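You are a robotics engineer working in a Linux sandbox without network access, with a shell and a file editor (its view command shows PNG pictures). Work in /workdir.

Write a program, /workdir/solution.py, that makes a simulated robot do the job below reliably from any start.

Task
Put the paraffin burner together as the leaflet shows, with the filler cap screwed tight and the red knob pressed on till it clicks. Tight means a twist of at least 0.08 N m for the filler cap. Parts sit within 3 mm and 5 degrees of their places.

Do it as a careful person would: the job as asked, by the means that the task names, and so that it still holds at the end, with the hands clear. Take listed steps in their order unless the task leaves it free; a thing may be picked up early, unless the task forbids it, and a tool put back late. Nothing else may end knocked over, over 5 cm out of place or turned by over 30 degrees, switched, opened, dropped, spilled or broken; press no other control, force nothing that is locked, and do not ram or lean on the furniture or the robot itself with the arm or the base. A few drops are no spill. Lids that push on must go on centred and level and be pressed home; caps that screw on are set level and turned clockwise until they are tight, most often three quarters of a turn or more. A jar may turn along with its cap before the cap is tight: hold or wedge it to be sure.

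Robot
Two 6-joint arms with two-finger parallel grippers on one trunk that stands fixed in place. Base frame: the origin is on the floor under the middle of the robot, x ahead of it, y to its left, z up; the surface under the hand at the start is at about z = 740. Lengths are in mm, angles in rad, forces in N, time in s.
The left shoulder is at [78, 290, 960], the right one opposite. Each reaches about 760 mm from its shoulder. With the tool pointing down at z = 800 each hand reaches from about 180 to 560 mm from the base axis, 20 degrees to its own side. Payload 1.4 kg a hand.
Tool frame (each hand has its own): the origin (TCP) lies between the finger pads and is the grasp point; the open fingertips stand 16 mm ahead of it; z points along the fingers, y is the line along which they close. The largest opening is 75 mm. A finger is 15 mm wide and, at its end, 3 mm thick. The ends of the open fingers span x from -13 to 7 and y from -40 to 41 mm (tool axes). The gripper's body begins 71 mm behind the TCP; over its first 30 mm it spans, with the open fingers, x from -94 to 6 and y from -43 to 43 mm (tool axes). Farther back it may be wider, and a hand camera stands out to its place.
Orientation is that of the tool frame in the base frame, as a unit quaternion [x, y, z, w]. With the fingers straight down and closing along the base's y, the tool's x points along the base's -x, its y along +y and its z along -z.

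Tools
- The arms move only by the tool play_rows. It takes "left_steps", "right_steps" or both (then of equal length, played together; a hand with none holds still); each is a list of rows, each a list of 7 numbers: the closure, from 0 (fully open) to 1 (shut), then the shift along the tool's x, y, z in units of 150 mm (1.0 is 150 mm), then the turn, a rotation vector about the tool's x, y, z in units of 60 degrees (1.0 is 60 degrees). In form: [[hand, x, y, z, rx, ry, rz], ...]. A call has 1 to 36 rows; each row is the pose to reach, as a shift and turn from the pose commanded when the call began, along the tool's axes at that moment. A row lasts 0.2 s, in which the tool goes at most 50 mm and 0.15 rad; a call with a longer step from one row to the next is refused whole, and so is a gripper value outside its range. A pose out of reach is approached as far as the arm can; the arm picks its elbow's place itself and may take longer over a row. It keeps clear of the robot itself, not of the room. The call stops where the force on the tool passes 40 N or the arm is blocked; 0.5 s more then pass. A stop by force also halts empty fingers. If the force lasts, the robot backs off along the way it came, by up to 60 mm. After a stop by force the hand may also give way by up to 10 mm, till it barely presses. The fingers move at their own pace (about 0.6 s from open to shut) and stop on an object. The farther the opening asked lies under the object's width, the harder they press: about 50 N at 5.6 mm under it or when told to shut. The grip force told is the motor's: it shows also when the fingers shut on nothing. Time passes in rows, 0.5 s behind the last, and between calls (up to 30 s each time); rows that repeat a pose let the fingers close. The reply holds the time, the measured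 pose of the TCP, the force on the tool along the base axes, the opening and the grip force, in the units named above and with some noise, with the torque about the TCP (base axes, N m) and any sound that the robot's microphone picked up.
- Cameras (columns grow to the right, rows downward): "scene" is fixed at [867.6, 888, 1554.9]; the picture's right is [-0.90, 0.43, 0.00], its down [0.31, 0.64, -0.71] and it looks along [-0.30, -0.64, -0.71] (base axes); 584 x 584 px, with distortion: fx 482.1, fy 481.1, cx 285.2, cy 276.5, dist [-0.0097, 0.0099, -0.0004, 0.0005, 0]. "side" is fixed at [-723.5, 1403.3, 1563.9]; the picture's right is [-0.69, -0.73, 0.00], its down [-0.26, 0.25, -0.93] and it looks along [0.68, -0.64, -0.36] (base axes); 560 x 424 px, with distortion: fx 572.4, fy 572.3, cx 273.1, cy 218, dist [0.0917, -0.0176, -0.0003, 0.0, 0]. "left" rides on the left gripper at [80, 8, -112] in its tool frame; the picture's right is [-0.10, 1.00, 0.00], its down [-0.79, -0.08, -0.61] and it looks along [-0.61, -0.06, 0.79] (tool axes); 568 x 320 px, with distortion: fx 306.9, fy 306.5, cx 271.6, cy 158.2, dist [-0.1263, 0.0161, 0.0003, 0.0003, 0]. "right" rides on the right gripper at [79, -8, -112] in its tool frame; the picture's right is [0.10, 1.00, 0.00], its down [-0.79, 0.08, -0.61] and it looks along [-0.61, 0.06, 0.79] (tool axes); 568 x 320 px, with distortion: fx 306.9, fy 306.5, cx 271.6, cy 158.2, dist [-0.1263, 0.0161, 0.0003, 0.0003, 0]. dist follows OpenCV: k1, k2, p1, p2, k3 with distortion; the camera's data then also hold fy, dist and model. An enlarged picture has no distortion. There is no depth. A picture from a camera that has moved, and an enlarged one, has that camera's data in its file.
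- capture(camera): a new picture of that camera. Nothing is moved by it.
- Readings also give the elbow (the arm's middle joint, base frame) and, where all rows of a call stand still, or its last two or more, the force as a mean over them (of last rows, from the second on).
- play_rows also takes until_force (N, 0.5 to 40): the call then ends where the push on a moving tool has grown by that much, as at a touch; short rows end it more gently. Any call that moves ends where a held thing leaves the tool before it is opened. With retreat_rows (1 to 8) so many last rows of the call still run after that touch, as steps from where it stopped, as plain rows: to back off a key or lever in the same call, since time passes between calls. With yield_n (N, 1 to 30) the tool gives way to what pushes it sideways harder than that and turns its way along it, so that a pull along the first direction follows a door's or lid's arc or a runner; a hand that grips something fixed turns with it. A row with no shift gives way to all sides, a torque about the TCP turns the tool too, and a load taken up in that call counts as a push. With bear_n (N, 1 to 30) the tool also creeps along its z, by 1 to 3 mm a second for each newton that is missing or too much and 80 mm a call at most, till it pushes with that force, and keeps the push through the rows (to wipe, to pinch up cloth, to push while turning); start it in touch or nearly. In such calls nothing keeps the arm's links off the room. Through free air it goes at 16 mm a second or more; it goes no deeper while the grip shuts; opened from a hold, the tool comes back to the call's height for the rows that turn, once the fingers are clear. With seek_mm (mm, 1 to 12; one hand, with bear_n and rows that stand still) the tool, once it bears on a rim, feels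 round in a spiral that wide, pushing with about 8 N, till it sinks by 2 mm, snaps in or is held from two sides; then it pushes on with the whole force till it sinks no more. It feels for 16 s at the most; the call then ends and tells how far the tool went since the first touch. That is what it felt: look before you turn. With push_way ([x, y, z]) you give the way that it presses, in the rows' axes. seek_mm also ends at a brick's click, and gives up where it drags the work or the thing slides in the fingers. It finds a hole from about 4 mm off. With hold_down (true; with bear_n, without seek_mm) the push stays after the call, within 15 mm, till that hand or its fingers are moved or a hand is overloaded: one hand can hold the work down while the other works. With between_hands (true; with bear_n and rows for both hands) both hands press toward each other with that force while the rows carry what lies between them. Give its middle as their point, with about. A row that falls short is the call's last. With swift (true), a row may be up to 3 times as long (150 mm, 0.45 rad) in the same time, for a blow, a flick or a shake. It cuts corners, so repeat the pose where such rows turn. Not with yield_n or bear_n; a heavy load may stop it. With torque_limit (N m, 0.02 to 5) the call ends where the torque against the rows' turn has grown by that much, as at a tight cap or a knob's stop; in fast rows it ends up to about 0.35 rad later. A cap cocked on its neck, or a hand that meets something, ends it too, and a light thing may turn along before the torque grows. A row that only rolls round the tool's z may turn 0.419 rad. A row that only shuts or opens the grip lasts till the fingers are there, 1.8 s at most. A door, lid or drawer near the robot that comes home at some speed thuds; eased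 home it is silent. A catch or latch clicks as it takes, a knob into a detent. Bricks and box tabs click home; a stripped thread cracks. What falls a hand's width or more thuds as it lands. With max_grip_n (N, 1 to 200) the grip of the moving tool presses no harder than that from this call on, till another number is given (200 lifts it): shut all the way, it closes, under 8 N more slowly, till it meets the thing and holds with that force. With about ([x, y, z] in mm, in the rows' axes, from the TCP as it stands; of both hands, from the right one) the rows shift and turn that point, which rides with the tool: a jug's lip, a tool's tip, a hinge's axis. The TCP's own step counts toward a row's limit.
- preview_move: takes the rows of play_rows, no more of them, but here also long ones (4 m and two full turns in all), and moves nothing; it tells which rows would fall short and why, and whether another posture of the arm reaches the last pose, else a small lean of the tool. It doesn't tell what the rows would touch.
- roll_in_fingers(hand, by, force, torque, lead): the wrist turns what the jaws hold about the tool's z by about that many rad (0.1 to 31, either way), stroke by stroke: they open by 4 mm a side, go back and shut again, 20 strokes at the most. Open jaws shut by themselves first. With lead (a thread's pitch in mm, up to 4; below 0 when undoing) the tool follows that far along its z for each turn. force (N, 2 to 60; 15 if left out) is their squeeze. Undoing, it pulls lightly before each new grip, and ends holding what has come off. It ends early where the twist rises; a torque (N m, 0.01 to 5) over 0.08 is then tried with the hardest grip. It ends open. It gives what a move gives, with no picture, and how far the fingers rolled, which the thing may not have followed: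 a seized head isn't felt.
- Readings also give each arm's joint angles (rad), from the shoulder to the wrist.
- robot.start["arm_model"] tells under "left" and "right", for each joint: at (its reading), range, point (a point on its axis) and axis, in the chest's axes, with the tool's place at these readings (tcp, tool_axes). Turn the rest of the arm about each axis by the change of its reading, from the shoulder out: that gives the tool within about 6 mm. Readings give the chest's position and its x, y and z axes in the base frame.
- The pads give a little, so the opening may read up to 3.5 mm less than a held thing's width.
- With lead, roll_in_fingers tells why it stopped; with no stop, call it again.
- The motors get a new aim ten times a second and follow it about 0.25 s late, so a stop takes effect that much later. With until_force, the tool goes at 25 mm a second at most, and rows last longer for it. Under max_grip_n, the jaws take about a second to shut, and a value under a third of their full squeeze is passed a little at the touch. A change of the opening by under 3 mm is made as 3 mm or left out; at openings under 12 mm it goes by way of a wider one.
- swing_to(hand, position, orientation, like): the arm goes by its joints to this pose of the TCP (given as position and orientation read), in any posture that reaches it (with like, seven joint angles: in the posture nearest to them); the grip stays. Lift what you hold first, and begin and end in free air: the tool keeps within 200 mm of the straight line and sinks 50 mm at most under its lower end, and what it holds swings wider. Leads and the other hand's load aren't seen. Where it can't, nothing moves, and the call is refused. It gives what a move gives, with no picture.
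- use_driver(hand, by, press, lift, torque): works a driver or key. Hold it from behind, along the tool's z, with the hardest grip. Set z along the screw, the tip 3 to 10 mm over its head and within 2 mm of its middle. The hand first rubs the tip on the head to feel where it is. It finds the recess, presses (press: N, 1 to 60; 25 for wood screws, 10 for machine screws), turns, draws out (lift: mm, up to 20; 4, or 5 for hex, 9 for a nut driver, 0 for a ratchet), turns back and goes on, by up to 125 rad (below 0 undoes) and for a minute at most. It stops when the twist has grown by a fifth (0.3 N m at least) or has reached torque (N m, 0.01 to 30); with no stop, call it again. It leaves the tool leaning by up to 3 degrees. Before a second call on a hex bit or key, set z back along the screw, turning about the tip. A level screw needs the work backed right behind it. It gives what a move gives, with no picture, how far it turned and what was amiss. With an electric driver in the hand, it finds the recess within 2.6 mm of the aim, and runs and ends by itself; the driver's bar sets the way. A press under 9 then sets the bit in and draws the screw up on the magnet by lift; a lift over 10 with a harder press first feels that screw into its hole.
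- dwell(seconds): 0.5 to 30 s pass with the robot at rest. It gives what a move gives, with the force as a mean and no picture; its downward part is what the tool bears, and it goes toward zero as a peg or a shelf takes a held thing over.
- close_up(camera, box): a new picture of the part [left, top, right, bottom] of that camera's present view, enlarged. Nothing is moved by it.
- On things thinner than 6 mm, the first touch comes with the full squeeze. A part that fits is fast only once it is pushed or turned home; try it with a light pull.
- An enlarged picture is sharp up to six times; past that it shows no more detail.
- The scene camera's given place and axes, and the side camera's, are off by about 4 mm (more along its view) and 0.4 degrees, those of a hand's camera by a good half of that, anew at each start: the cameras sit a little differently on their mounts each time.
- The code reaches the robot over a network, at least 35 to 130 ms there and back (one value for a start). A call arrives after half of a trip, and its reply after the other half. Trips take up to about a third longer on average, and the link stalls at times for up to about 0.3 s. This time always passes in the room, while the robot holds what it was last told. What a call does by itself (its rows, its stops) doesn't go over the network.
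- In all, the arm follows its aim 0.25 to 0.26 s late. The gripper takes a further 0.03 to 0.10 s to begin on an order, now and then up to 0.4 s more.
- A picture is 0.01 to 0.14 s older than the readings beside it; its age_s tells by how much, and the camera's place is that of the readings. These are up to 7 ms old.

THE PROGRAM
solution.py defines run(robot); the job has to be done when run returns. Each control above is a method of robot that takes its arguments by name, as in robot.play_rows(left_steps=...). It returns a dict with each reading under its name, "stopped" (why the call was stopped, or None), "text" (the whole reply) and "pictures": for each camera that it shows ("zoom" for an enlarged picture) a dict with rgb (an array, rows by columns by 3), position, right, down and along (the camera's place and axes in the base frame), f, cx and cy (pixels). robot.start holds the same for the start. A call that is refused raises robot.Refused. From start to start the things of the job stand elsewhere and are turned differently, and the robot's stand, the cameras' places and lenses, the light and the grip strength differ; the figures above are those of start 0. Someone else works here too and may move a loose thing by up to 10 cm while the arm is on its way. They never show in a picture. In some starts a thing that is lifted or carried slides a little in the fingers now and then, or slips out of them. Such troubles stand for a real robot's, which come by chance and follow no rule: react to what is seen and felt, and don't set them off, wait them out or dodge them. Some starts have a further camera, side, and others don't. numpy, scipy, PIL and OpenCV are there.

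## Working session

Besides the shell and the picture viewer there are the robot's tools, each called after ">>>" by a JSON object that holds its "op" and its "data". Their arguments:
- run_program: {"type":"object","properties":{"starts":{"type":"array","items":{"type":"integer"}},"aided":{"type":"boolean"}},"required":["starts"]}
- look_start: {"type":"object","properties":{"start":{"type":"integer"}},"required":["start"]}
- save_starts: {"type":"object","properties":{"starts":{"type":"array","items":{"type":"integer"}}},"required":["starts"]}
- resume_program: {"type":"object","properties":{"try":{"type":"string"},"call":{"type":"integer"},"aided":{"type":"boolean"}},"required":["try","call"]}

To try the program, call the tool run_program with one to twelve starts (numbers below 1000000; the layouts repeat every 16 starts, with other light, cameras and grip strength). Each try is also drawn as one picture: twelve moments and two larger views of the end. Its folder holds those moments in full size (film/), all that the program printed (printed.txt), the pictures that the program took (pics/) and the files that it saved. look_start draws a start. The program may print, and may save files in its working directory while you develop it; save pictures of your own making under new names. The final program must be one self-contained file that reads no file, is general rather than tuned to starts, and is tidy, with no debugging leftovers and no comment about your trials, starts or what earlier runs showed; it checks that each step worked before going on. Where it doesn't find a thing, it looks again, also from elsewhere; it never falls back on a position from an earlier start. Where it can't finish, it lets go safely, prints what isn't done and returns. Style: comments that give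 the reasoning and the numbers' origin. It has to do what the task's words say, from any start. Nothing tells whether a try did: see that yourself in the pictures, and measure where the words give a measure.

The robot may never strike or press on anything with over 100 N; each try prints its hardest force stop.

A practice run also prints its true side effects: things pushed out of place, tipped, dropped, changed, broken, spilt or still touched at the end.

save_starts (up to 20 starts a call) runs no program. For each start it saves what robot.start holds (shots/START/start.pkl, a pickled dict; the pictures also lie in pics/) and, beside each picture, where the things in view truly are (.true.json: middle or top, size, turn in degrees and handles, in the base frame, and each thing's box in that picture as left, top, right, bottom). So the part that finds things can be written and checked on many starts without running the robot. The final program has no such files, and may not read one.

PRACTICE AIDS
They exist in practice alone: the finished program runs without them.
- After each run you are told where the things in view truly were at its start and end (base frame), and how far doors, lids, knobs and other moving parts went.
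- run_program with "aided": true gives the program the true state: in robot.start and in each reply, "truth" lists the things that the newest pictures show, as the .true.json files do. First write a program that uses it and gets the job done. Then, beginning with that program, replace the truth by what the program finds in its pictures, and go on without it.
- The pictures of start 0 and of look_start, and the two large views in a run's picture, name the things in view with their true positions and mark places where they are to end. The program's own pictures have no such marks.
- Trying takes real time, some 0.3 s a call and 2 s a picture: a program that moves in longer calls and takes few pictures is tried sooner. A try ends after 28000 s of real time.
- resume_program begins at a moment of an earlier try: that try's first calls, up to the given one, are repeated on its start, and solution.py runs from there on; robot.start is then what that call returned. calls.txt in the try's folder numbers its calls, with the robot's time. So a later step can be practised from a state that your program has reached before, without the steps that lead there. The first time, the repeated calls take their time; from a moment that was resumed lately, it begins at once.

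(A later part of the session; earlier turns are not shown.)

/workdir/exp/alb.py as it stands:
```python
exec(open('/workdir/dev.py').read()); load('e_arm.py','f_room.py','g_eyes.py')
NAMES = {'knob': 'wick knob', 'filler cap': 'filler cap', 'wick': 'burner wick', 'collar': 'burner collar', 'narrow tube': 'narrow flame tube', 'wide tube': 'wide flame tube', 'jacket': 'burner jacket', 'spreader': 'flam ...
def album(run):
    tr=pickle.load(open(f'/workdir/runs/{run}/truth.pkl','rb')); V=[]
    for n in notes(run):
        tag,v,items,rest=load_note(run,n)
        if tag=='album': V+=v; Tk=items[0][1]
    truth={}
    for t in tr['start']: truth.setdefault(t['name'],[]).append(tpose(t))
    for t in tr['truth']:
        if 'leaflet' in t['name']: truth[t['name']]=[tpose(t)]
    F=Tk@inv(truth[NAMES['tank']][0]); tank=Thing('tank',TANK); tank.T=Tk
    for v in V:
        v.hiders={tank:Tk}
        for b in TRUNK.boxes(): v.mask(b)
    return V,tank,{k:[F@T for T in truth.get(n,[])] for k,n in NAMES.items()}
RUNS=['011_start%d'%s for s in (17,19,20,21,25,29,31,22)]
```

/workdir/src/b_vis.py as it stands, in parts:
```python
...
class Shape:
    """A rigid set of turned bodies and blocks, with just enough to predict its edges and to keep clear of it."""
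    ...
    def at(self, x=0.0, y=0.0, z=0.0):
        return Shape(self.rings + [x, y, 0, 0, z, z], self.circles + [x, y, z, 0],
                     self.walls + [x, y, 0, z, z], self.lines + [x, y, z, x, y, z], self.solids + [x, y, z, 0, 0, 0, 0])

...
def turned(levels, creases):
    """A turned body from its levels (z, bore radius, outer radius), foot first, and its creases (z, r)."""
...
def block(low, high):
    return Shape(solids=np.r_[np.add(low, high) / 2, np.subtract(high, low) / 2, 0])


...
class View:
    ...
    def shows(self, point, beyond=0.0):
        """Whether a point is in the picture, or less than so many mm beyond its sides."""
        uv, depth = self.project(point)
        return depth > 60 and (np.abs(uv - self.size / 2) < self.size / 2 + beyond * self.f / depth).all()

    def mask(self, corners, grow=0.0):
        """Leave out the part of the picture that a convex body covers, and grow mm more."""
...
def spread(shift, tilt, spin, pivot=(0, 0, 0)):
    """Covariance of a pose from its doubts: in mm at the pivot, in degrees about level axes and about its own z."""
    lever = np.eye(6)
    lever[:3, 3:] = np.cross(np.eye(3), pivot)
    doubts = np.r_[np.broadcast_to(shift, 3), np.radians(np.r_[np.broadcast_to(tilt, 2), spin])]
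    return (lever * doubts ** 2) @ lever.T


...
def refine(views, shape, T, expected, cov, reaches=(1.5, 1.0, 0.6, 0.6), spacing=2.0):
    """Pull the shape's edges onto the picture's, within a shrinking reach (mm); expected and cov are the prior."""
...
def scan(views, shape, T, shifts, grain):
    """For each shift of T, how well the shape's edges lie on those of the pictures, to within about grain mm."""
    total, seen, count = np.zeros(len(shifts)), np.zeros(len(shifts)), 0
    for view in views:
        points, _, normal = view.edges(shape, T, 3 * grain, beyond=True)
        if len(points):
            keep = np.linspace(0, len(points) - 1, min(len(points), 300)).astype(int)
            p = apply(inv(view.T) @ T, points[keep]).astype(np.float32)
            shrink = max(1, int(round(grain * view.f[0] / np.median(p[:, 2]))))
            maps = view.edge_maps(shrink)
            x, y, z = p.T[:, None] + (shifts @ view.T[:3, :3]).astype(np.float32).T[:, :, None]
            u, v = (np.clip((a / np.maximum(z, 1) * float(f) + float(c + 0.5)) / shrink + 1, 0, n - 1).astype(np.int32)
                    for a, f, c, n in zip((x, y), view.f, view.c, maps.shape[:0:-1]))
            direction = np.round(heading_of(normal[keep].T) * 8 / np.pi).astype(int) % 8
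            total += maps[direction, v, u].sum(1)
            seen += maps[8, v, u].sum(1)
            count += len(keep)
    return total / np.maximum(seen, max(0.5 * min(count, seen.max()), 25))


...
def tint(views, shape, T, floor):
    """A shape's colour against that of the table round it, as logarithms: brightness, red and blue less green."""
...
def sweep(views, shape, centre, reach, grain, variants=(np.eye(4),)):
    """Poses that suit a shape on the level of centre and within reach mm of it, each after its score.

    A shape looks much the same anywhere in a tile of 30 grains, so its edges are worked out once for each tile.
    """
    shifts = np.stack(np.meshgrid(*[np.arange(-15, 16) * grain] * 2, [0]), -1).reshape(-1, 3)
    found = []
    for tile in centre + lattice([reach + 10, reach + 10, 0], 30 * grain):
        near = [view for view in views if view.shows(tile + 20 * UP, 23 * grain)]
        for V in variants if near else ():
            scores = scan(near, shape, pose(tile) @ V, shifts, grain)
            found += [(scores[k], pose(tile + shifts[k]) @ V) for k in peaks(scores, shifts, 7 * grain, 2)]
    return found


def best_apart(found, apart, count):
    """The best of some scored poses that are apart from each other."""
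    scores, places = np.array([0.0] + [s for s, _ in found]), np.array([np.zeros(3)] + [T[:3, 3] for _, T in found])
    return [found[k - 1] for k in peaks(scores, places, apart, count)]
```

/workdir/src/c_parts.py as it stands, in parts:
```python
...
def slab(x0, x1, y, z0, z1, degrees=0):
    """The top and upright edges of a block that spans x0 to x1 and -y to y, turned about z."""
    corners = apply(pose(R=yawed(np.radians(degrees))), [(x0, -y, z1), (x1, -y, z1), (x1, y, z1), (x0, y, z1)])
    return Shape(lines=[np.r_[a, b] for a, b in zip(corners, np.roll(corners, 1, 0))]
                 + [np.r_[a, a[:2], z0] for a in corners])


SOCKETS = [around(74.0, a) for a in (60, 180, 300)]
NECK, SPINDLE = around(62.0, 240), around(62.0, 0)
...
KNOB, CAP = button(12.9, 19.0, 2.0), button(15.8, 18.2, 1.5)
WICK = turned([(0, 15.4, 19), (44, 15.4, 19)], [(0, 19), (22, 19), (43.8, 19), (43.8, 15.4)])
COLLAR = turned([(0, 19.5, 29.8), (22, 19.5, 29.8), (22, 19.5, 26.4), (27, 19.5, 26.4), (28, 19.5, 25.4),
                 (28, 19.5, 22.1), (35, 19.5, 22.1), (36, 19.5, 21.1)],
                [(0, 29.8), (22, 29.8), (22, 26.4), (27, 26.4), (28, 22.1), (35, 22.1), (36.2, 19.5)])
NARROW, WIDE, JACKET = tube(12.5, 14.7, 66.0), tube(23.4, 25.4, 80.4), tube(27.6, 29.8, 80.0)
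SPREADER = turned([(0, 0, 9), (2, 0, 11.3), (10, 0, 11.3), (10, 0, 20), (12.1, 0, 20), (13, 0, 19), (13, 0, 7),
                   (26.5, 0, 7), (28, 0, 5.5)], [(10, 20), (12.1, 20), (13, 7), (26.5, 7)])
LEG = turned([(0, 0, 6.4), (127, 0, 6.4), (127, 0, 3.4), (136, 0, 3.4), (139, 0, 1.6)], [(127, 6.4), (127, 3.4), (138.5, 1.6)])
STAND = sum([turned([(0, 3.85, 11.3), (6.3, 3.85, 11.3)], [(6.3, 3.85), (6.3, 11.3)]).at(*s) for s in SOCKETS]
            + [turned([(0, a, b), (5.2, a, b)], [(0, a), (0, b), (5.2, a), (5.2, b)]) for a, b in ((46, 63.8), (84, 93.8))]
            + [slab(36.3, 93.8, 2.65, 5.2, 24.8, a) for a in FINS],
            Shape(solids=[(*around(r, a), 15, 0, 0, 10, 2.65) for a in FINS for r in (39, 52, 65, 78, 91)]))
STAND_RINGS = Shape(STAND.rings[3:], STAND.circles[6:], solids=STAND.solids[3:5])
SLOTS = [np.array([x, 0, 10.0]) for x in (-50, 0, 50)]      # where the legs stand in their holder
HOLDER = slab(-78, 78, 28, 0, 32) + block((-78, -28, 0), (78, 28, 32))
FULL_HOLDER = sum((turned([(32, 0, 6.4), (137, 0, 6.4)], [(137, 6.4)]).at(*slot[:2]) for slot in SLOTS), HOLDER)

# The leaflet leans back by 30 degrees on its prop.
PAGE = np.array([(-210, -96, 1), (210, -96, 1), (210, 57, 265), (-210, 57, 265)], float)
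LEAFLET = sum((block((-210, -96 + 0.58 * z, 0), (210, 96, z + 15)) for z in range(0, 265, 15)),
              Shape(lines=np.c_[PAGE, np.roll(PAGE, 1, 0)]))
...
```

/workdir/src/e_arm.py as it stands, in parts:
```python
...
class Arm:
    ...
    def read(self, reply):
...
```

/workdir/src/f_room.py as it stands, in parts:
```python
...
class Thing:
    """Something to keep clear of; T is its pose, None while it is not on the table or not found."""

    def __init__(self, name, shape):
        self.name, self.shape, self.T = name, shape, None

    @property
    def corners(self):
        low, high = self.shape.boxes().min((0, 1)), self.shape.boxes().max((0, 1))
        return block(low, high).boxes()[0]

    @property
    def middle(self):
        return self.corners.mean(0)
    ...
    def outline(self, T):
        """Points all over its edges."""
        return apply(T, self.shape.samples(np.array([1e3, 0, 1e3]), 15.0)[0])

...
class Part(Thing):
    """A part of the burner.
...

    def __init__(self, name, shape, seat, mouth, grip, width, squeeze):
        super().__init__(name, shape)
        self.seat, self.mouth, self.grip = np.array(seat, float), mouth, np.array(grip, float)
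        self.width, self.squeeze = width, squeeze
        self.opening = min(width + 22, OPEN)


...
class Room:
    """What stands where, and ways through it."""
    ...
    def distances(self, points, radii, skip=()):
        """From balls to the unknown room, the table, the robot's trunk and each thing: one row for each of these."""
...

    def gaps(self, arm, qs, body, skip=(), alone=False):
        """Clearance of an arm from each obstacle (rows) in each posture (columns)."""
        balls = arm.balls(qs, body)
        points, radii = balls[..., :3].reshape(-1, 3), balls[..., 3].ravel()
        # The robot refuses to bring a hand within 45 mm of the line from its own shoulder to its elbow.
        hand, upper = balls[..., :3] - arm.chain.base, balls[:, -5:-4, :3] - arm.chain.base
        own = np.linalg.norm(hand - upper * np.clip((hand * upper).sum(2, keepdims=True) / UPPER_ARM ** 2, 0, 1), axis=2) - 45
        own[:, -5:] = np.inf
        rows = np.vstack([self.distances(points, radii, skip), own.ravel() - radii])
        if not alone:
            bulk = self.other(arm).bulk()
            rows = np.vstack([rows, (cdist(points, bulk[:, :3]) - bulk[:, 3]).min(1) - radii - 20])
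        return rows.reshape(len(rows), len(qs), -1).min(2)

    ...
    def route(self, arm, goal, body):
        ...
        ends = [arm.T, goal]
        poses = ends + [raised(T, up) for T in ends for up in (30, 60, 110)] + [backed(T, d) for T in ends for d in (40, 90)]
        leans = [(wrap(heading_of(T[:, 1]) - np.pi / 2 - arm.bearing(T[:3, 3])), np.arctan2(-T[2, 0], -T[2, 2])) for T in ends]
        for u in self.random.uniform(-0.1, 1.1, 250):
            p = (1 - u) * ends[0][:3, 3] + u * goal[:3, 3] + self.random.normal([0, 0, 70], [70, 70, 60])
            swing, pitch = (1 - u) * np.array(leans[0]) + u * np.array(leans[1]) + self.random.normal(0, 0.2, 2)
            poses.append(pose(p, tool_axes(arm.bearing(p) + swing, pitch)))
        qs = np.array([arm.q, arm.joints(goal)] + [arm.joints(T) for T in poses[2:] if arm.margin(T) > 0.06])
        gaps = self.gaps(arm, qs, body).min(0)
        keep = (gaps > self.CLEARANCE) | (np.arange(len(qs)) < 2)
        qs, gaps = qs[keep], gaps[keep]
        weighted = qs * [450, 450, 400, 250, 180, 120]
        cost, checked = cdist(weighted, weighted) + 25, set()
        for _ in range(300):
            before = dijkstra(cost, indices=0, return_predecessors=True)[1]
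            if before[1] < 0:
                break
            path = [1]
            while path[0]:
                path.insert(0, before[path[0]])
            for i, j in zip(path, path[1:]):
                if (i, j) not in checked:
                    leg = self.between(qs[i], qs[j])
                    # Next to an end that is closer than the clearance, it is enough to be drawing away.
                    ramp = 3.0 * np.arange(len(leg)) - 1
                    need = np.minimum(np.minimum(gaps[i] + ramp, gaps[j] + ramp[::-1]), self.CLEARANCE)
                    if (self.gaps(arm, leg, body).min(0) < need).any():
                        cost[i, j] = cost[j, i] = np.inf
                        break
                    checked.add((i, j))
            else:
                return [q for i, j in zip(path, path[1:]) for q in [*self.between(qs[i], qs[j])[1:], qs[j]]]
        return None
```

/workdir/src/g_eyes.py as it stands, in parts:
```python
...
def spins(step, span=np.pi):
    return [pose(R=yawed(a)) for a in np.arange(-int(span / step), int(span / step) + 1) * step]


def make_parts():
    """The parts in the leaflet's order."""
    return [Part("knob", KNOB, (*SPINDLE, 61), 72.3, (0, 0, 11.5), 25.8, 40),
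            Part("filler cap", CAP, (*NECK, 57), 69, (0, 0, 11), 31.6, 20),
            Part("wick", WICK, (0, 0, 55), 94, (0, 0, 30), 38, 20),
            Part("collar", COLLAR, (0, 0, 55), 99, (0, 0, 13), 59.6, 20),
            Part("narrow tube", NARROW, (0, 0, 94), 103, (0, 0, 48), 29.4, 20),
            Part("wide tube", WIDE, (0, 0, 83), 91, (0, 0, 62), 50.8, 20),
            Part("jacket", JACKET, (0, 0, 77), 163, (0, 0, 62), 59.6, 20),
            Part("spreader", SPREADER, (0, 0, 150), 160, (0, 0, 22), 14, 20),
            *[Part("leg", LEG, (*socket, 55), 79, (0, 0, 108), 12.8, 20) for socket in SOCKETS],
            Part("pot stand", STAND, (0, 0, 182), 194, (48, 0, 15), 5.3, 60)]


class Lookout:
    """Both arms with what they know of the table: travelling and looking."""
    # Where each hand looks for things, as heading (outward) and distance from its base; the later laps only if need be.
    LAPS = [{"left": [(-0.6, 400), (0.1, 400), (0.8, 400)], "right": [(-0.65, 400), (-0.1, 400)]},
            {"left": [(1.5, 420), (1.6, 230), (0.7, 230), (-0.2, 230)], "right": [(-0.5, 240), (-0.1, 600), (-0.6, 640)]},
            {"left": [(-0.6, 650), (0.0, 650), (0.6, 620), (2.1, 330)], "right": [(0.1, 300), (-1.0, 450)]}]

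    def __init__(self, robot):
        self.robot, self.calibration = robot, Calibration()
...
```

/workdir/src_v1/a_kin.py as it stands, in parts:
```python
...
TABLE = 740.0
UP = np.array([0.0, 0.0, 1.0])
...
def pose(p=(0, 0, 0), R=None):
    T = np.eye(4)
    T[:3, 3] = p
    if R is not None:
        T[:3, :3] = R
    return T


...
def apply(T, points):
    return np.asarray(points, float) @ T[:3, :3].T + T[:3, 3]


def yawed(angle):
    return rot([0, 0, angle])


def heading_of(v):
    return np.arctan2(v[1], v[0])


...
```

View /workdir/v/b.png

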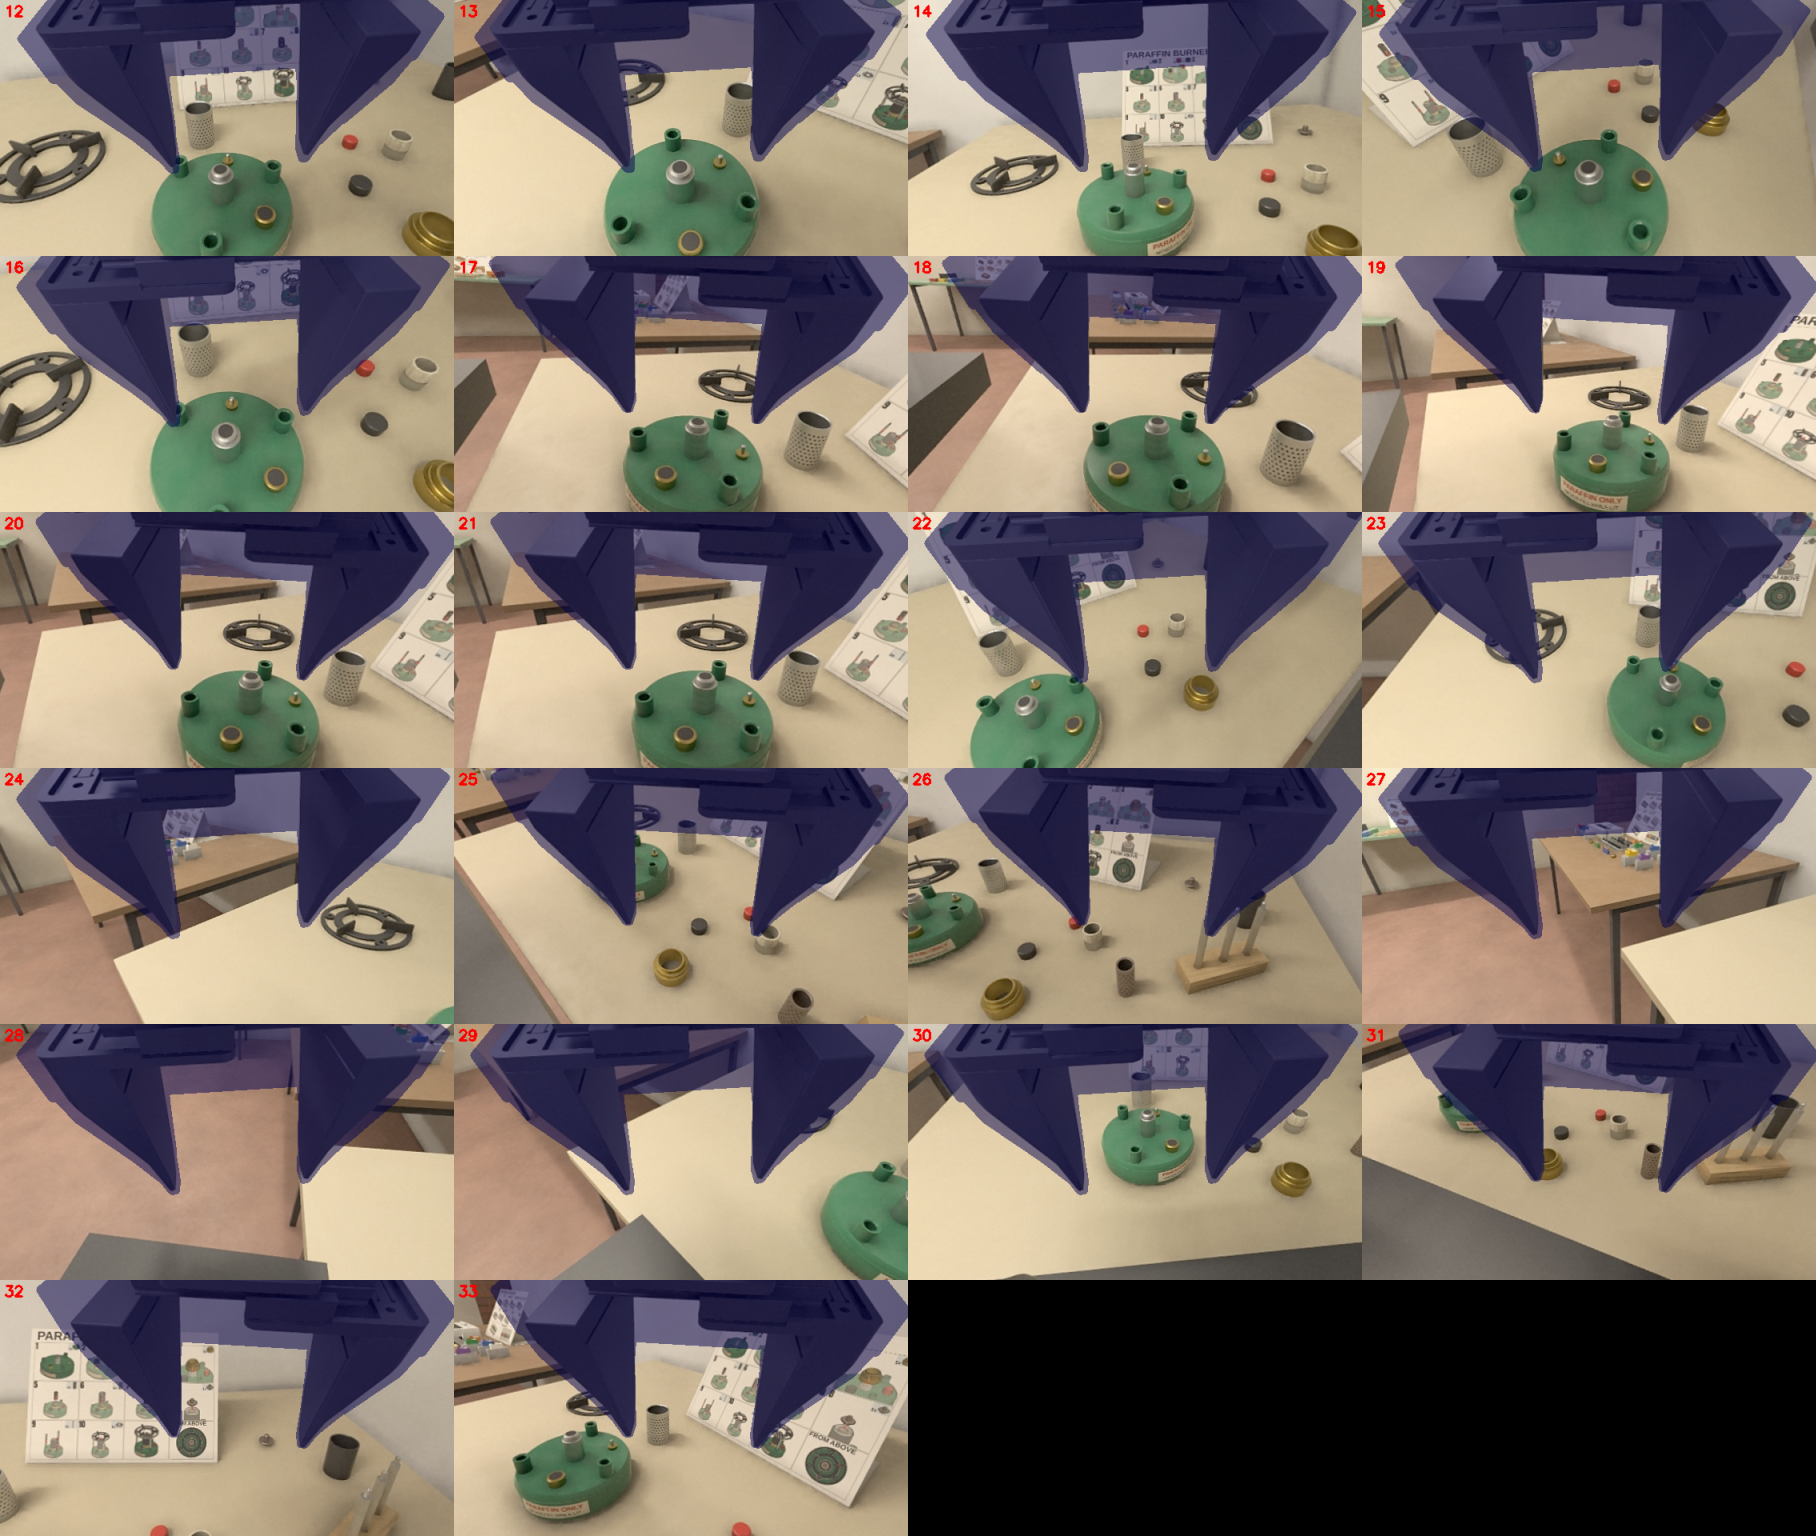

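```bash
cd /workdir && cp -r src src_v2 && python3 - <<'EOF'
import re
p='src/c_parts.py'; s=open(p).read()
s=s.replace('''HOLDER = slab(-78, 78, 28, 0, 32) + block((-78, -28, 0), (78, 28, 32))
FULL_HOLDER = sum((turned([(32, 0, 6.4), (137, 0, 6.4)], [(137, 6.4)]).at(*slot[:2]) for slot in SLOTS), HOLDER)
''','''HOLDER = (slab(-78, 78, 28, 0, 32) + Shape(lines=slab(-78, 78, 28, 0, 0).lines[:4]) + block((-78, -28, 0), (78, 28, 32))
          + Shape(rings=[(x, 0, -1, 28, 0, 32) for x in (-50, -25, 0, 25, 50)]))
''')
open(p,'w').write(s)

p='src/f_room.py'; s=open(p).read()
s=s.replace('''    """Something to keep clear of; T is its pose, None while it is not on the table or not found."""

    def __init__(self, name, shape):
        self.name, self.shape, self.T = name, shape, None
''','''    """Something to keep clear of; T is its pose, None while it is in a hand, on the burner or not found."""

    def __init__(self, name, shape, colour=None):
        self.name, self.shape, self.colour, self.T = name, shape, colour, None
''')
s=s.replace('''    def __init__(self, name, shape, seat, mouth, grip, width, squeeze):
        super().__init__(name, shape)''','''    def __init__(self, name, shape, colour, seat, mouth, grip, width, squeeze):
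        super().__init__(name, shape, colour)''')
s=s.replace('''    def gaps(self, arm, qs''','''    def vacant(self, thing, T, skip=()):
        """Whether a thing could be at T without standing on another's ground."""
        foot = thing.outline(T)[:, :2]
        foot = np.vstack([foot, (foot + foot.mean(0)) / 2])
        points = np.vstack([np.c_[foot, np.full(len(foot), TABLE + z)] for z in (3, 20, 90)])
        return self.distances(points, 0, [thing, *skip])[2:].min() > -2

    def gaps(self, arm, qs''')
s=s.replace('''        gaps = self.gaps(arm, qs, body).min(0)
        keep = (gaps > self.CLEARANCE) | (np.arange(len(qs)) < 2)
''','''        gaps = self.gaps(arm, qs, body).T[:, :, None]
        keep = (gaps.min((1, 2)) > self.CLEARANCE) | (np.arange(len(qs)) < 2)
''')
s=s.replace("if (self.gaps(arm, leg, body).min(0) < need).any():","if (self.gaps(arm, leg, body) < need).any():")
open(p,'w').write(s)

p='src/b_vis.py'; s=open(p).read()
s=s.replace('''        near = [view for view in views if view.shows(tile + 20 * UP, 23 * grain)]
''','''        near = [view for view in views if view.shows(tile + 20 * UP, 23 * grain)]
''')
open(p,'w').write(s)

p='src/g_eyes.py'; s=open(p).read()
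a=s.index('def make_parts'); b=s.index('class Lookout')
s=s[:a]+'''def make_parts():
    """The parts in the leaflet's order."""
    return [Part("knob", KNOB, (-0.55, 0.88, 0.05), (*SPINDLE, 61), 72.3, (0, 0, 11.5), 25.8, 40),
            Part("filler cap", CAP, (-0.8, -0.05, 0.15), (*NECK, 57), 69, (0, 0, 11), 31.6, 20),
            Part("wick", WICK, (-0.25, 0, 0), (0, 0, 55), 94, (0, 0, 30), 38, 20),
            Part("collar", COLLAR, (-0.72, 0.11, -0.5), (0, 0, 55), 99, (0, 0, 13), 59.6, 20),
            Part("narrow tube", NARROW, (-0.65, 0.06, 0), (0, 0, 94), 103, (0, 0, 48), 29.4, 20),
            Part("wide tube", WIDE, (-0.35, 0, 0.02), (0, 0, 83), 91, (0, 0, 62), 50.8, 20),
            Part("jacket", JACKET, (-1.1, -0.02, 0.09), (0, 0, 77), 163, (0, 0, 62), 59.6, 20),
            Part("spreader", SPREADER, (-0.55, 0.03, 0.08), (0, 0, 150), 160, (0, 0, 22), 14, 20),
            *[Part("leg", LEG, (-0.2, 0, 0), (*socket, 55), 79, (0, 0, 108), 12.8, 20) for socket in SOCKETS],
            Part("pot stand", STAND, (-1.08, -0.03, 0.11), (0, 0, 182), 194, (48, 0, 15), 5.3, 60)]


'''+s[b:]
open(p,'w').write(s)
EOF
cat > /tmp/d3.py <<'EOF'
exec(open('/workdir/exp/alb.py').read())
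FULL=sum((LEG.at(*s) for s in SLOTS),HOLDER)
def unlike(thing,views,T):
    t=tint(views,thing.shape,T,740)
    return float(np.nan_to_num(np.linalg.norm((t-thing.colour)/[.35,.2,.15]),nan=3))
for run in RUNS[int(sys.argv[1])::2]:
    V,tank,truth=album(run); print(run,len(V)); c=tank.T[:3,3]
    room=Room.__new__(Room); room.floor=740; room.things=[tank]; room.fence=np.zeros((1,3))
    leaf=Thing('leaflet',LEAFLET); holder=Thing('leg holder',FULL,(-.3,0,0)); P=make_parts()
    order=[leaf,P[11],P[6],P[5],P[3],P[4],P[1],P[0],P[2],holder,P[7]]
    for th in order:
        t0=time.time()
        if th is leaf: F=best_apart(sweep(V,LEAFLET,c,500,8.0,[pose(R=yawed(heading_of(c)-np.pi/2))@S for S in spins(0.08,0.9)]),100,20)
        elif th is holder: F=best_apart(sweep(V,FULL,np.r_[400,150,c[2]],700,6.,spins(0.2,1.6)[1:]),60,30)
        elif th.shape is STAND: F=best_apart(sweep(V,STAND_RINGS,np.r_[400,150,c[2]],700,4.),60,30)
        else: F=best_apart(sweep(V,th.shape,np.r_[400,150,c[2]],700,3.),25,40)
        F=[(s,T) for s,T in F if room.vacant(th,T)]
        if th is leaf: F=[(f.support,0,s,f.T) for s,T in F[:4] for f in [refine(V,LEAFLET,T,T,spread([15,15,1],.1,4),(12,8,5,3,2),6.)]]
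        else: F=[(s-0.04*u,u,s,T) for s,T in F[:15] for u in [unlike(th,V,T)]]
        F.sort(key=lambda f:-f[0]); s=''; hit=None
        for k,u,sc,T in F[:5]:
            d=min([np.linalg.norm(Q[:2,3]-T[:2,3]) for Q in truth[th.name]]+[999])
            s+=' %.2f(%.2f,%.1f)%s'%(k,sc,u,'*%.0f'%d if d<25 else '')
            if d<25 and hit is None: hit=T
        print('  %-12s'%th.name,s,'%.0fs'%(time.time()-t0),flush=True)
        th.T=hit if hit is not None else truth[th.name][0] if truth[th.name] else F[0][3]; room.things.append(th)
        for v in V:
            v.hiders[th]=th.T
            if th is leaf: v.mask(apply(th.T,PAGE),3); v.cache={}
EOF
(python3 /tmp/d3.py 0 > /tmp/o0 2>&1 & python3 /tmp/d3.py 1 > /tmp/o1 2>&1; wait); cat /tmp/o0 /tmp/o1
```

```text
011_start17 22
  leaflet       0.39(0.49,0.0) 0.19(0.37,0.0) 0.18(0.30,0.0) 0.12(0.31,0.0) 13s
  pot stand     0.38(0.40,0.5)*5 0.37(0.49,3.0) 0.20(0.32,3.0) 0.16(0.28,3.0) 0.13(0.21,2.1) 9s
  jacket        0.55(0.57,0.3)*3 0.28(0.37,2.1) 0.23(0.35,3.0) 0.17(0.29,3.0) 0.16(0.28,3.0) 5s
  wide tube     0.50(0.51,0.2)*2 0.27(0.31,0.9) 0.26(0.30,0.9) 0.26(0.29,0.7) 0.24(0.27,0.8) 4s
  collar        0.36(0.37,0.3)*1 0.16(0.28,3.0) 0.14(0.26,3.0) 0.12(0.24,3.0) 0.12(0.24,3.0) 6s
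  narrow tube   0.51(0.52,0.2)*6 0.25(0.27,0.5) 0.20(0.32,3.0) 0.18(0.30,3.0) 0.17(0.22,1.3) 4s
  filler cap    0.36(0.38,0.4)*4 0.18(0.30,3.0) 0.18(0.38,5.0) 0.17(0.21,0.9) 0.13(0.21,1.9) 3s
  knob          0.37(0.39,0.4)*4 0.19(0.31,3.0) 0.16(0.28,3.0) 0.13(0.34,5.3) 0.07(0.19,3.0) 3s
  wick          0.33(0.34,0.2)*2 0.32(0.35,0.8) 0.24(0.27,0.9) 0.21(0.25,1.0) 0.20(0.27,1.9) 4s
  leg holder    0.28(0.40,3.0) 0.24(0.36,3.0) 0.21(0.33,3.0) 0.17(0.29,3.0) 0.15(0.27,3.0) 49s
  spreader      0.18(0.30,3.0) 0.18(0.19,0.3)*12 0.16(0.28,3.0) 0.16(0.21,1.3) 0.14(0.26,3.0) 4s
011_start20 22
  leaflet       0.56(0.44,0.0) 0.22(0.29,0.0) 0.21(0.38,0.0) 0.10(0.30,0.0) 12s
  pot stand     0.41(0.42,0.2)*3 0.36(0.48,3.0) 0.25(0.37,3.0) 0.24(0.36,3.0) 0.24(0.36,3.0) 8s
  jacket        0.60(0.60,0.0)*4 0.25(0.37,3.0) 0.18(0.30,3.0) 0.17(0.29,3.1) 0.15(0.27,3.0) 4s
  wide tube     0.48(0.50,0.4)*1 0.26(0.27,0.2) 0.22(0.34,3.0) 0.21(0.33,3.0) 0.20(0.32,3.0) 4s
  collar        0.32(0.33,0.1)*2 0.12(0.24,3.0) 0.10(0.22,3.0) 0.07(0.19,3.0) 0.07(0.19,3.0) 5s
  narrow tube   0.47(0.47,0.1)*2 0.21(0.25,1.1) 0.18(0.24,1.3) 0.17(0.22,1.2) 0.17(0.29,3.0) 4s
  filler cap    0.36(0.40,1.0)*2 0.26(0.39,3.4) 0.23(0.27,0.9) 0.17(0.37,5.0) 0.12(0.18,1.5) 3s
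  knob          0.38(0.40,0.3)*1 0.09(0.21,3.0) 0.09(0.30,5.3) 0.05(0.17,3.0) 0.04(0.16,3.0) 3s
  wick          0.29(0.32,0.8)*1 0.21(0.24,0.8) 0.21(0.24,0.7) 0.20(0.23,0.9) 0.18(0.30,3.0) 4s
  leg holder    0.41(0.53,3.0) 0.28(0.40,3.0) 0.22(0.25,0.9)*3 0.17(0.29,3.0) 0.17(0.29,3.0) 46s
  spreader      0.28(0.28,0.2)*3 0.10(0.19,2.2) 0.09(0.15,1.4) 0.09(0.15,1.3) 0.09(0.14,1.3) 4s
011_start25 22
  leaflet       0.44(0.38,0.0) 0.36(0.31,0.0) 0.29(0.36,0.0) 0.16(0.30,0.0) 12s
  pot stand     0.42(0.54,3.0) 0.41(0.42,0.1)*6 0.31(0.43,3.0) 0.26(0.38,3.0) 0.23(0.35,3.0) 6s
  jacket        0.49(0.49,0.1)*3 0.31(0.40,2.3) 0.28(0.38,2.4) 0.28(0.37,2.2) 0.28(0.36,2.1) 4s
  wide tube     0.48(0.49,0.4)*2 0.36(0.38,0.5) 0.36(0.38,0.6) 0.33(0.36,0.8) 0.30(0.33,0.9) 3s
  collar        0.22(0.34,3.0) 0.21(0.33,3.0) 0.18(0.30,3.0) 0.18(0.30,3.0) 0.17(0.29,3.0) 5s
  narrow tube   0.42(0.43,0.1)*0 0.28(0.31,0.8) 0.24(0.27,0.7) 0.23(0.26,0.7) 0.23(0.31,1.9) 3s
  filler cap    0.44(0.45,0.3)*2 0.23(0.31,2.0) 0.18(0.25,1.7) 0.16(0.20,1.1) 0.15(0.36,5.3) 3s
  knob          0.35(0.38,0.6)*2 0.18(0.30,3.0) 0.07(0.19,3.0) 0.05(0.24,4.7) 0.05(0.17,3.0) 3s
  wick          0.35(0.38,0.6) 0.27(0.28,0.2)*4 0.26(0.27,0.3) 0.22(0.24,0.6) 0.19(0.21,0.6) 4s
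  leg holder    0.18(0.20,0.5)*4 0.16(0.28,3.0) 0.14(0.26,3.0) 0.12(0.24,3.0) 0.12(0.24,3.0) 41s
  spreader      0.33(0.37,1.0) 0.20(0.23,0.7) 0.19(0.31,3.0) 0.12(0.15,0.7) 0.12(0.24,3.0) 4s
011_start31 22
  leaflet       0.41(0.22,0.0) 0.38(0.41,0.0) 0.14(0.26,0.0) 0.03(0.22,0.0) 12s
  pot stand     0.39(0.40,0.1)*7 0.34(0.46,3.0) 0.16(0.28,3.0) 0.16(0.28,3.0) 0.10(0.22,3.0) 7s
  jacket        0.61(0.62,0.2)*1 0.37(0.44,1.6) 0.36(0.41,1.4) 0.35(0.42,1.7) 0.34(0.40,1.5) 4s
  wide tube     0.52(0.53,0.3)*5 0.44(0.46,0.6) 0.43(0.46,0.8) 0.39(0.42,0.7) 0.37(0.40,0.7) 4s
  collar        0.36(0.37,0.3)*6 0.22(0.34,3.0) 0.15(0.28,3.3) 0.13(0.25,3.0) 0.09(0.21,3.0) 5s
  narrow tube   0.46(0.46,0.1)*1 0.26(0.28,0.4) 0.25(0.27,0.5) 0.23(0.24,0.3) 0.22(0.24,0.4) 3s
  filler cap    0.42(0.43,0.4)*2 0.23(0.29,1.3) 0.16(0.33,4.1) 0.15(0.23,2.1) 0.14(0.20,1.7) 3s
  knob          0.33(0.35,0.5)*4 0.09(0.21,3.0) 0.06(0.23,4.3) 0.05(0.17,3.0) 0.02(0.21,4.6) 3s
  wick          0.32(0.33,0.3)*1 0.22(0.34,3.0) 0.15(0.17,0.3) 0.15(0.18,0.8) 0.15(0.17,0.5) 4s
  leg holder    0.17(0.21,0.9)*7 0.16(0.28,3.0) 0.12(0.24,3.0) 0.11(0.16,1.0) 0.11(0.23,3.0) 46s
  spreader      0.25(0.26,0.2)*3 0.15(0.16,0.3) 0.12(0.19,1.7) 0.12(0.21,2.1) 0.11(0.17,1.4) 4s
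011_start19 22
  leaflet       0.45(0.37,0.0)*4 0.19(0.43,0.0) 0.17(0.39,0.0) 0.12(0.23,0.0) 13s
  pot stand     0.36(0.37,0.4)*6 0.15(0.27,3.0) 0.14(0.26,3.0) 0.14(0.26,3.0) 0.10(0.22,3.0) 8s
  jacket        0.59(0.59,0.0)*2 0.34(0.41,1.8) 0.23(0.35,3.0) 0.21(0.33,3.0) 0.19(0.31,3.0) 5s
  wide tube     0.54(0.57,0.8)*2 0.23(0.35,3.0) 0.20(0.20,0.2) 0.18(0.19,0.1) 0.17(0.18,0.2) 4s
  collar        0.23(0.35,3.0) 0.19(0.31,3.0) 0.18(0.30,3.0) 0.18(0.30,3.0) 0.16(0.28,3.0) 6s
  narrow tube   0.41(0.41,0.2)*6 0.27(0.29,0.5) 0.18(0.30,3.0) 0.15(0.17,0.4) 0.15(0.21,1.4) 4s
  filler cap    0.21(0.37,4.0) 0.13(0.25,3.0) 0.13(0.18,1.2) 0.10(0.22,3.0) 0.10(0.22,3.0) 3s
  knob          0.42(0.45,0.8)*4 0.15(0.27,3.0) 0.04(0.16,3.0) 0.04(0.16,3.0) 0.03(0.15,3.0) 3s
  wick          0.26(0.28,0.5) 0.25(0.26,0.2)*2 0.18(0.30,3.0) 0.17(0.18,0.5) 0.15(0.17,0.4) 4s
  leg holder    0.20(0.32,3.0) 0.18(0.21,0.7)*13 0.16(0.28,3.0) 0.15(0.19,1.0) 0.14(0.18,0.9) 46s
  spreader      0.25(0.31,1.5) 0.15(0.21,1.6) 0.14(0.16,0.3)*9 0.09(0.12,0.7) 0.08(0.14,1.5) 4s
011_start21 22
  leaflet       0.33(0.37,0.0) 0.18(0.25,0.0) 0.12(0.20,0.0) 0.07(0.23,0.0) 13s
  pot stand     0.38(0.39,0.2)*2 0.31(0.43,3.0) 0.25(0.37,3.0) 0.23(0.35,3.0) 0.13(0.25,3.0) 7s
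  jacket        0.44(0.44,0.1)*6 0.24(0.32,2.0) 0.17(0.29,3.0) 0.11(0.23,3.0) 0.09(0.21,3.0) 4s
  wide tube     0.41(0.42,0.3)*3 0.15(0.19,1.0) 0.15(0.18,0.6) 0.15(0.18,0.7) 0.14(0.18,1.0) 4s
  collar        0.22(0.23,0.2)*6 0.08(0.20,3.0) 0.06(0.18,3.0) 0.05(0.20,3.9) 0.04(0.16,3.0) 6s
  narrow tube   0.41(0.41,0.1)*2 0.23(0.30,1.8) 0.12(0.20,1.9) 0.12(0.16,1.1) 0.11(0.19,1.9) 4s
  filler cap    0.41(0.42,0.2)*2 0.24(0.28,1.2) 0.13(0.17,1.0) 0.08(0.28,4.9) 0.08(0.18,2.5) 3s
  knob          0.27(0.27,0.2)*2 0.11(0.30,4.8) 0.06(0.24,4.3) 0.01(0.20,4.7) -0.01(0.18,4.6) 3s
  wick          0.24(0.25,0.4)*0 0.19(0.24,1.3) 0.17(0.19,0.6) 0.14(0.17,0.7) 0.13(0.16,0.6) 4s
  leg holder    0.27(0.39,3.0) 0.18(0.20,0.5)*6 0.10(0.12,0.3) 0.10(0.13,0.7) 0.10(0.22,3.0) 44s
  spreader      0.28(0.34,1.7) 0.23(0.24,0.3)*7 0.20(0.25,1.2) 0.15(0.20,1.2) 0.12(0.17,1.1) 4s
011_start29 22
  leaflet       0.44(0.39,0.0) 0.32(0.22,0.0) 0.28(0.25,0.0) 0.10(0.26,0.0) 11s
  pot stand     0.42(0.43,0.2)*5 0.25(0.37,3.0) 0.21(0.33,3.0) 0.08(0.18,2.4) 0.07(0.20,3.2) 7s
  jacket        0.65(0.66,0.1)*2 0.26(0.38,3.0) 0.25(0.37,3.0) 0.25(0.37,3.0) 0.25(0.34,2.3) 4s
  wide tube     0.50(0.50,0.2)*2 0.29(0.41,3.0) 0.27(0.39,3.0) 0.27(0.39,3.0) 0.26(0.38,3.0) 4s
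  collar        0.39(0.41,0.5)*1 0.26(0.38,3.0) 0.23(0.35,3.0) 0.22(0.34,3.0) 0.22(0.34,3.0) 5s
  narrow tube   0.65(0.66,0.1)*2 0.32(0.34,0.4) 0.31(0.33,0.5) 0.31(0.32,0.4) 0.28(0.30,0.4) 3s
  filler cap    0.26(0.29,0.9) 0.25(0.43,4.5) 0.23(0.27,1.0)*4 0.21(0.33,3.0) 0.19(0.23,1.0) 3s
  knob          0.45(0.46,0.4)*3 0.07(0.19,3.0) 0.06(0.18,3.0) 0.06(0.23,4.3) 0.06(0.24,4.7) 3s
  wick          0.35(0.36,0.3)*1 0.20(0.32,3.0) 0.19(0.31,3.0) 0.19(0.31,3.0) 0.18(0.26,1.8) 4s
  leg holder    0.17(0.29,3.0) 0.15(0.27,3.0) 0.15(0.17,0.5) 0.15(0.27,3.0) 0.15(0.27,3.0) 42s
  spreader      0.23(0.24,0.1)*2 0.20(0.22,0.6) 0.16(0.23,1.8) 0.15(0.19,1.1) 0.13(0.16,0.8) 4s
011_start22 22
  leaflet       0.23(0.37,0.0) 0.18(0.23,0.0) 0.13(0.22,0.0) 0.10(0.21,0.0) 12s
  pot stand     0.36(0.37,0.2)*24 0.22(0.34,3.0) 0.17(0.29,3.0) 0.15(0.27,3.0) 0.13(0.25,3.0) 7s
  jacket        0.45(0.46,0.4)*12 0.22(0.34,3.0) 0.20(0.32,3.0) 0.20(0.32,3.0) 0.20(0.32,3.0) 4s
  wide tube     0.34(0.37,0.6) 0.33(0.36,0.6) 0.32(0.33,0.2)*16 0.28(0.40,3.0) 0.28(0.40,3.0) 4s
  collar        0.29(0.29,0.1)*8 0.16(0.28,3.0) 0.16(0.28,3.0) 0.15(0.27,3.0) 0.15(0.27,3.0) 5s
  narrow tube   0.33(0.34,0.1)*13 0.21(0.33,3.0) 0.20(0.32,3.0) 0.19(0.24,1.2) 0.18(0.22,1.2) 3s
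  filler cap    0.26(0.26,0.1)*17 0.15(0.19,1.0) 0.12(0.19,1.8) 0.09(0.21,3.0) 0.09(0.21,3.0) 3s
  knob          0.28(0.28,0.1)*17 0.08(0.20,3.0) 0.04(0.16,3.0) 0.01(0.13,3.0) -0.00(0.17,4.3) 3s
  wick          0.25(0.28,0.9) 0.22(0.22,0.1)*13 0.20(0.32,3.0) 0.20(0.21,0.1) 0.19(0.31,3.0) 4s
  leg holder    0.26(0.38,3.0) 0.18(0.19,0.4)*4 0.14(0.26,3.0) 0.12(0.24,3.0) 0.11(0.23,3.0) 45s
  spreader      0.14(0.15,0.1)*10 0.12(0.14,0.5) 0.11(0.14,0.7) 0.10(0.12,0.6) 0.09(0.14,1.4) 4s
```

```bash
cd /workdir && python3 - <<'EOF'
p='src/b_vis.py'; s=open(p).read()
s=s.replace('''            count += len(keep)
    return total / np.maximum(seen, max(0.5 * min(count, seen.max()), 25))
''','''            count = max(count, len(keep))
    return total / (seen + count)      # as if one more view had shown nothing: that tells against what is barely seen
''').replace("np.zeros(len(shifts)), np.zeros(len(shifts)), 0","np.zeros(len(shifts)), np.zeros(len(shifts)), 1")
open(p,'w').write(s)
EOF
sed -i 's/for k,u,sc,T in F\[:5\]/for k,u,sc,T in F[:4]/; s/s+=.*$/s+=" %.2f%s"%(k,"*" if d<25 else "")/; s/print(.  %-12s.%th.name.*$/print(th.name[:4],s,end=" |",flush=True)/; s/print(run,len(V))/print(); print(run)/' /tmp/d3.py
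(python3 /tmp/d3.py 0 > /tmp/o0 2>&1 & python3 /tmp/d3.py 1 > /tmp/o1 2>&1; wait); cat /tmp/o0 /tmp/o1
```

```text
011_start17
leaf  0.39 0.19 0.18 0.12 |pot   0.34* 0.10 0.10 0.09 |jack  0.38* 0.26 0.08 0.08 |wide  0.46* 0.12 0.11 0.10 |coll  0.31* 0.04 0.02 0.02 |narr  0.38* 0.09 0.09 0.08 |fill  0.32* 0.14 0.12 0.09 |knob  0.33* 0.06 0.05 0.05 |wick  0.30* 0.18 0.16 0.12 |leg   0.10 0.10 0.10 0.09* |spre  0.13* 0.11 0.10 0.09 |
011_start20
leaf  0.56 0.28 0.22 0.21 |pot   0.37* 0.10 0.09 0.07 |jack  0.51* 0.14 0.10 0.07 |wide  0.43* 0.12 0.09 0.07 |coll  0.30* 0.05 0.05 0.03 |narr  0.43* 0.10 0.06 0.05 |fill  0.32* 0.23 0.18 0.13 |knob  0.35* 0.08 0.08 0.08 |wick  0.24* 0.11 0.11 0.11 |leg   0.18* 0.08 0.07 0.06 |spre  0.22* 0.13 0.12 0.12 |
011_start25
leaf  0.44 0.36 0.18 0.16 |pot   0.37* 0.06 0.02 -0.04 |jack  0.43* 0.24 0.10 0.09 |wide  0.43* 0.16 0.15 0.14 |coll  0.09 0.04 0.02 0.01 |narr  0.38* 0.12 0.11 0.11 |fill  0.39* 0.16 0.12 0.12 |knob  0.30* 0.08 0.08 0.08 |wick  0.22 0.21* 0.16 0.15 |leg   0.14* 0.08 0.07 0.07 |spre  0.24 0.14 0.14 0.12* |
011_start31
leaf  0.44 0.38 0.28 0.14 |pot   0.35* -0.01 -0.01 -0.02 |jack  0.54* 0.24 0.08 0.08 |wide  0.46* 0.13 0.12 0.12 |coll  0.23* 0.03 0.03 0.03 |narr  0.40* 0.13 0.11 0.09 |fill  0.38* 0.18 0.12 0.11 |knob  0.28* 0.02 0.00 -0.00 |wick  0.29* 0.12 0.12 0.11 |leg   0.13* 0.06 0.06 0.05 |spre  0.20* 0.13 0.10 0.09 |
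011_start19
leaf  0.45* 0.28 0.19 0.17 |pot   0.32* 0.02 0.02 0.02 |jack  0.53* 0.18 0.12 0.11 |wide  0.31* 0.14 0.12 0.12 |coll  0.07 0.01 -0.01 -0.01 |narr  0.34* 0.17 0.17 0.16 |fill  0.16 0.11 0.10 0.08 |knob  0.37* 0.11 0.09 0.09 |wick  0.22* 0.13 0.12 0.12 |leg   0.14* 0.07 0.07 0.07 |spre  0.42 0.41 0.11* 0.06 |
011_start21
leaf  0.33 0.18 0.12 0.07 |pot   0.35* 0.06 0.05 0.04 |jack  0.32* 0.20 0.07 0.07 |wide  0.35* 0.12 0.11 0.11 |coll  0.19* 0.04 0.03 0.01 |narr  0.38* 0.10 0.07 0.07 |fill  0.37* 0.19 0.11 0.09 |knob  0.23* 0.09 0.09 0.07 |wick  0.22* 0.11 0.10 0.10 |leg   0.14* 0.08 0.06 0.05 |spre  0.20 0.19* 0.15 0.13 |
011_start29
leaf  0.44 0.28 0.23 0.20 |pot   0.38* 0.05 -0.01 -0.01 |jack  0.47* 0.21 0.07 0.04 |wide  0.44* 0.10 0.08 0.07 |coll  0.34* 0.06 0.01 0.01 |narr  0.41* 0.12 0.10 0.10 |fill  0.21 0.20 0.20* 0.11 |knob  0.40* 0.06 0.04 0.04 |wick  0.32* 0.12 0.10 0.07 |leg   0.10* 0.08 0.07 0.07 |spre  0.20* 0.12 0.11 0.11 |
011_start22
leaf  0.23 0.18 0.13 0.10 |pot   0.33* 0.01 -0.01 -0.01 |jack  0.39* 0.13 0.04 0.03 |wide  0.29* 0.11 0.10 0.10 |coll  0.24* 0.02 0.02 -0.00 |narr  0.28* 0.13 0.09 0.08 |fill  0.23* 0.19 0.12 0.09 |knob  0.25* 0.10 0.01 0.00 |wick  0.20* 0.15 0.15 0.10 |leg   0.15* 0.06 0.06 0.04 |spre  0.19 0.12* 0.10 0.09 |
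```

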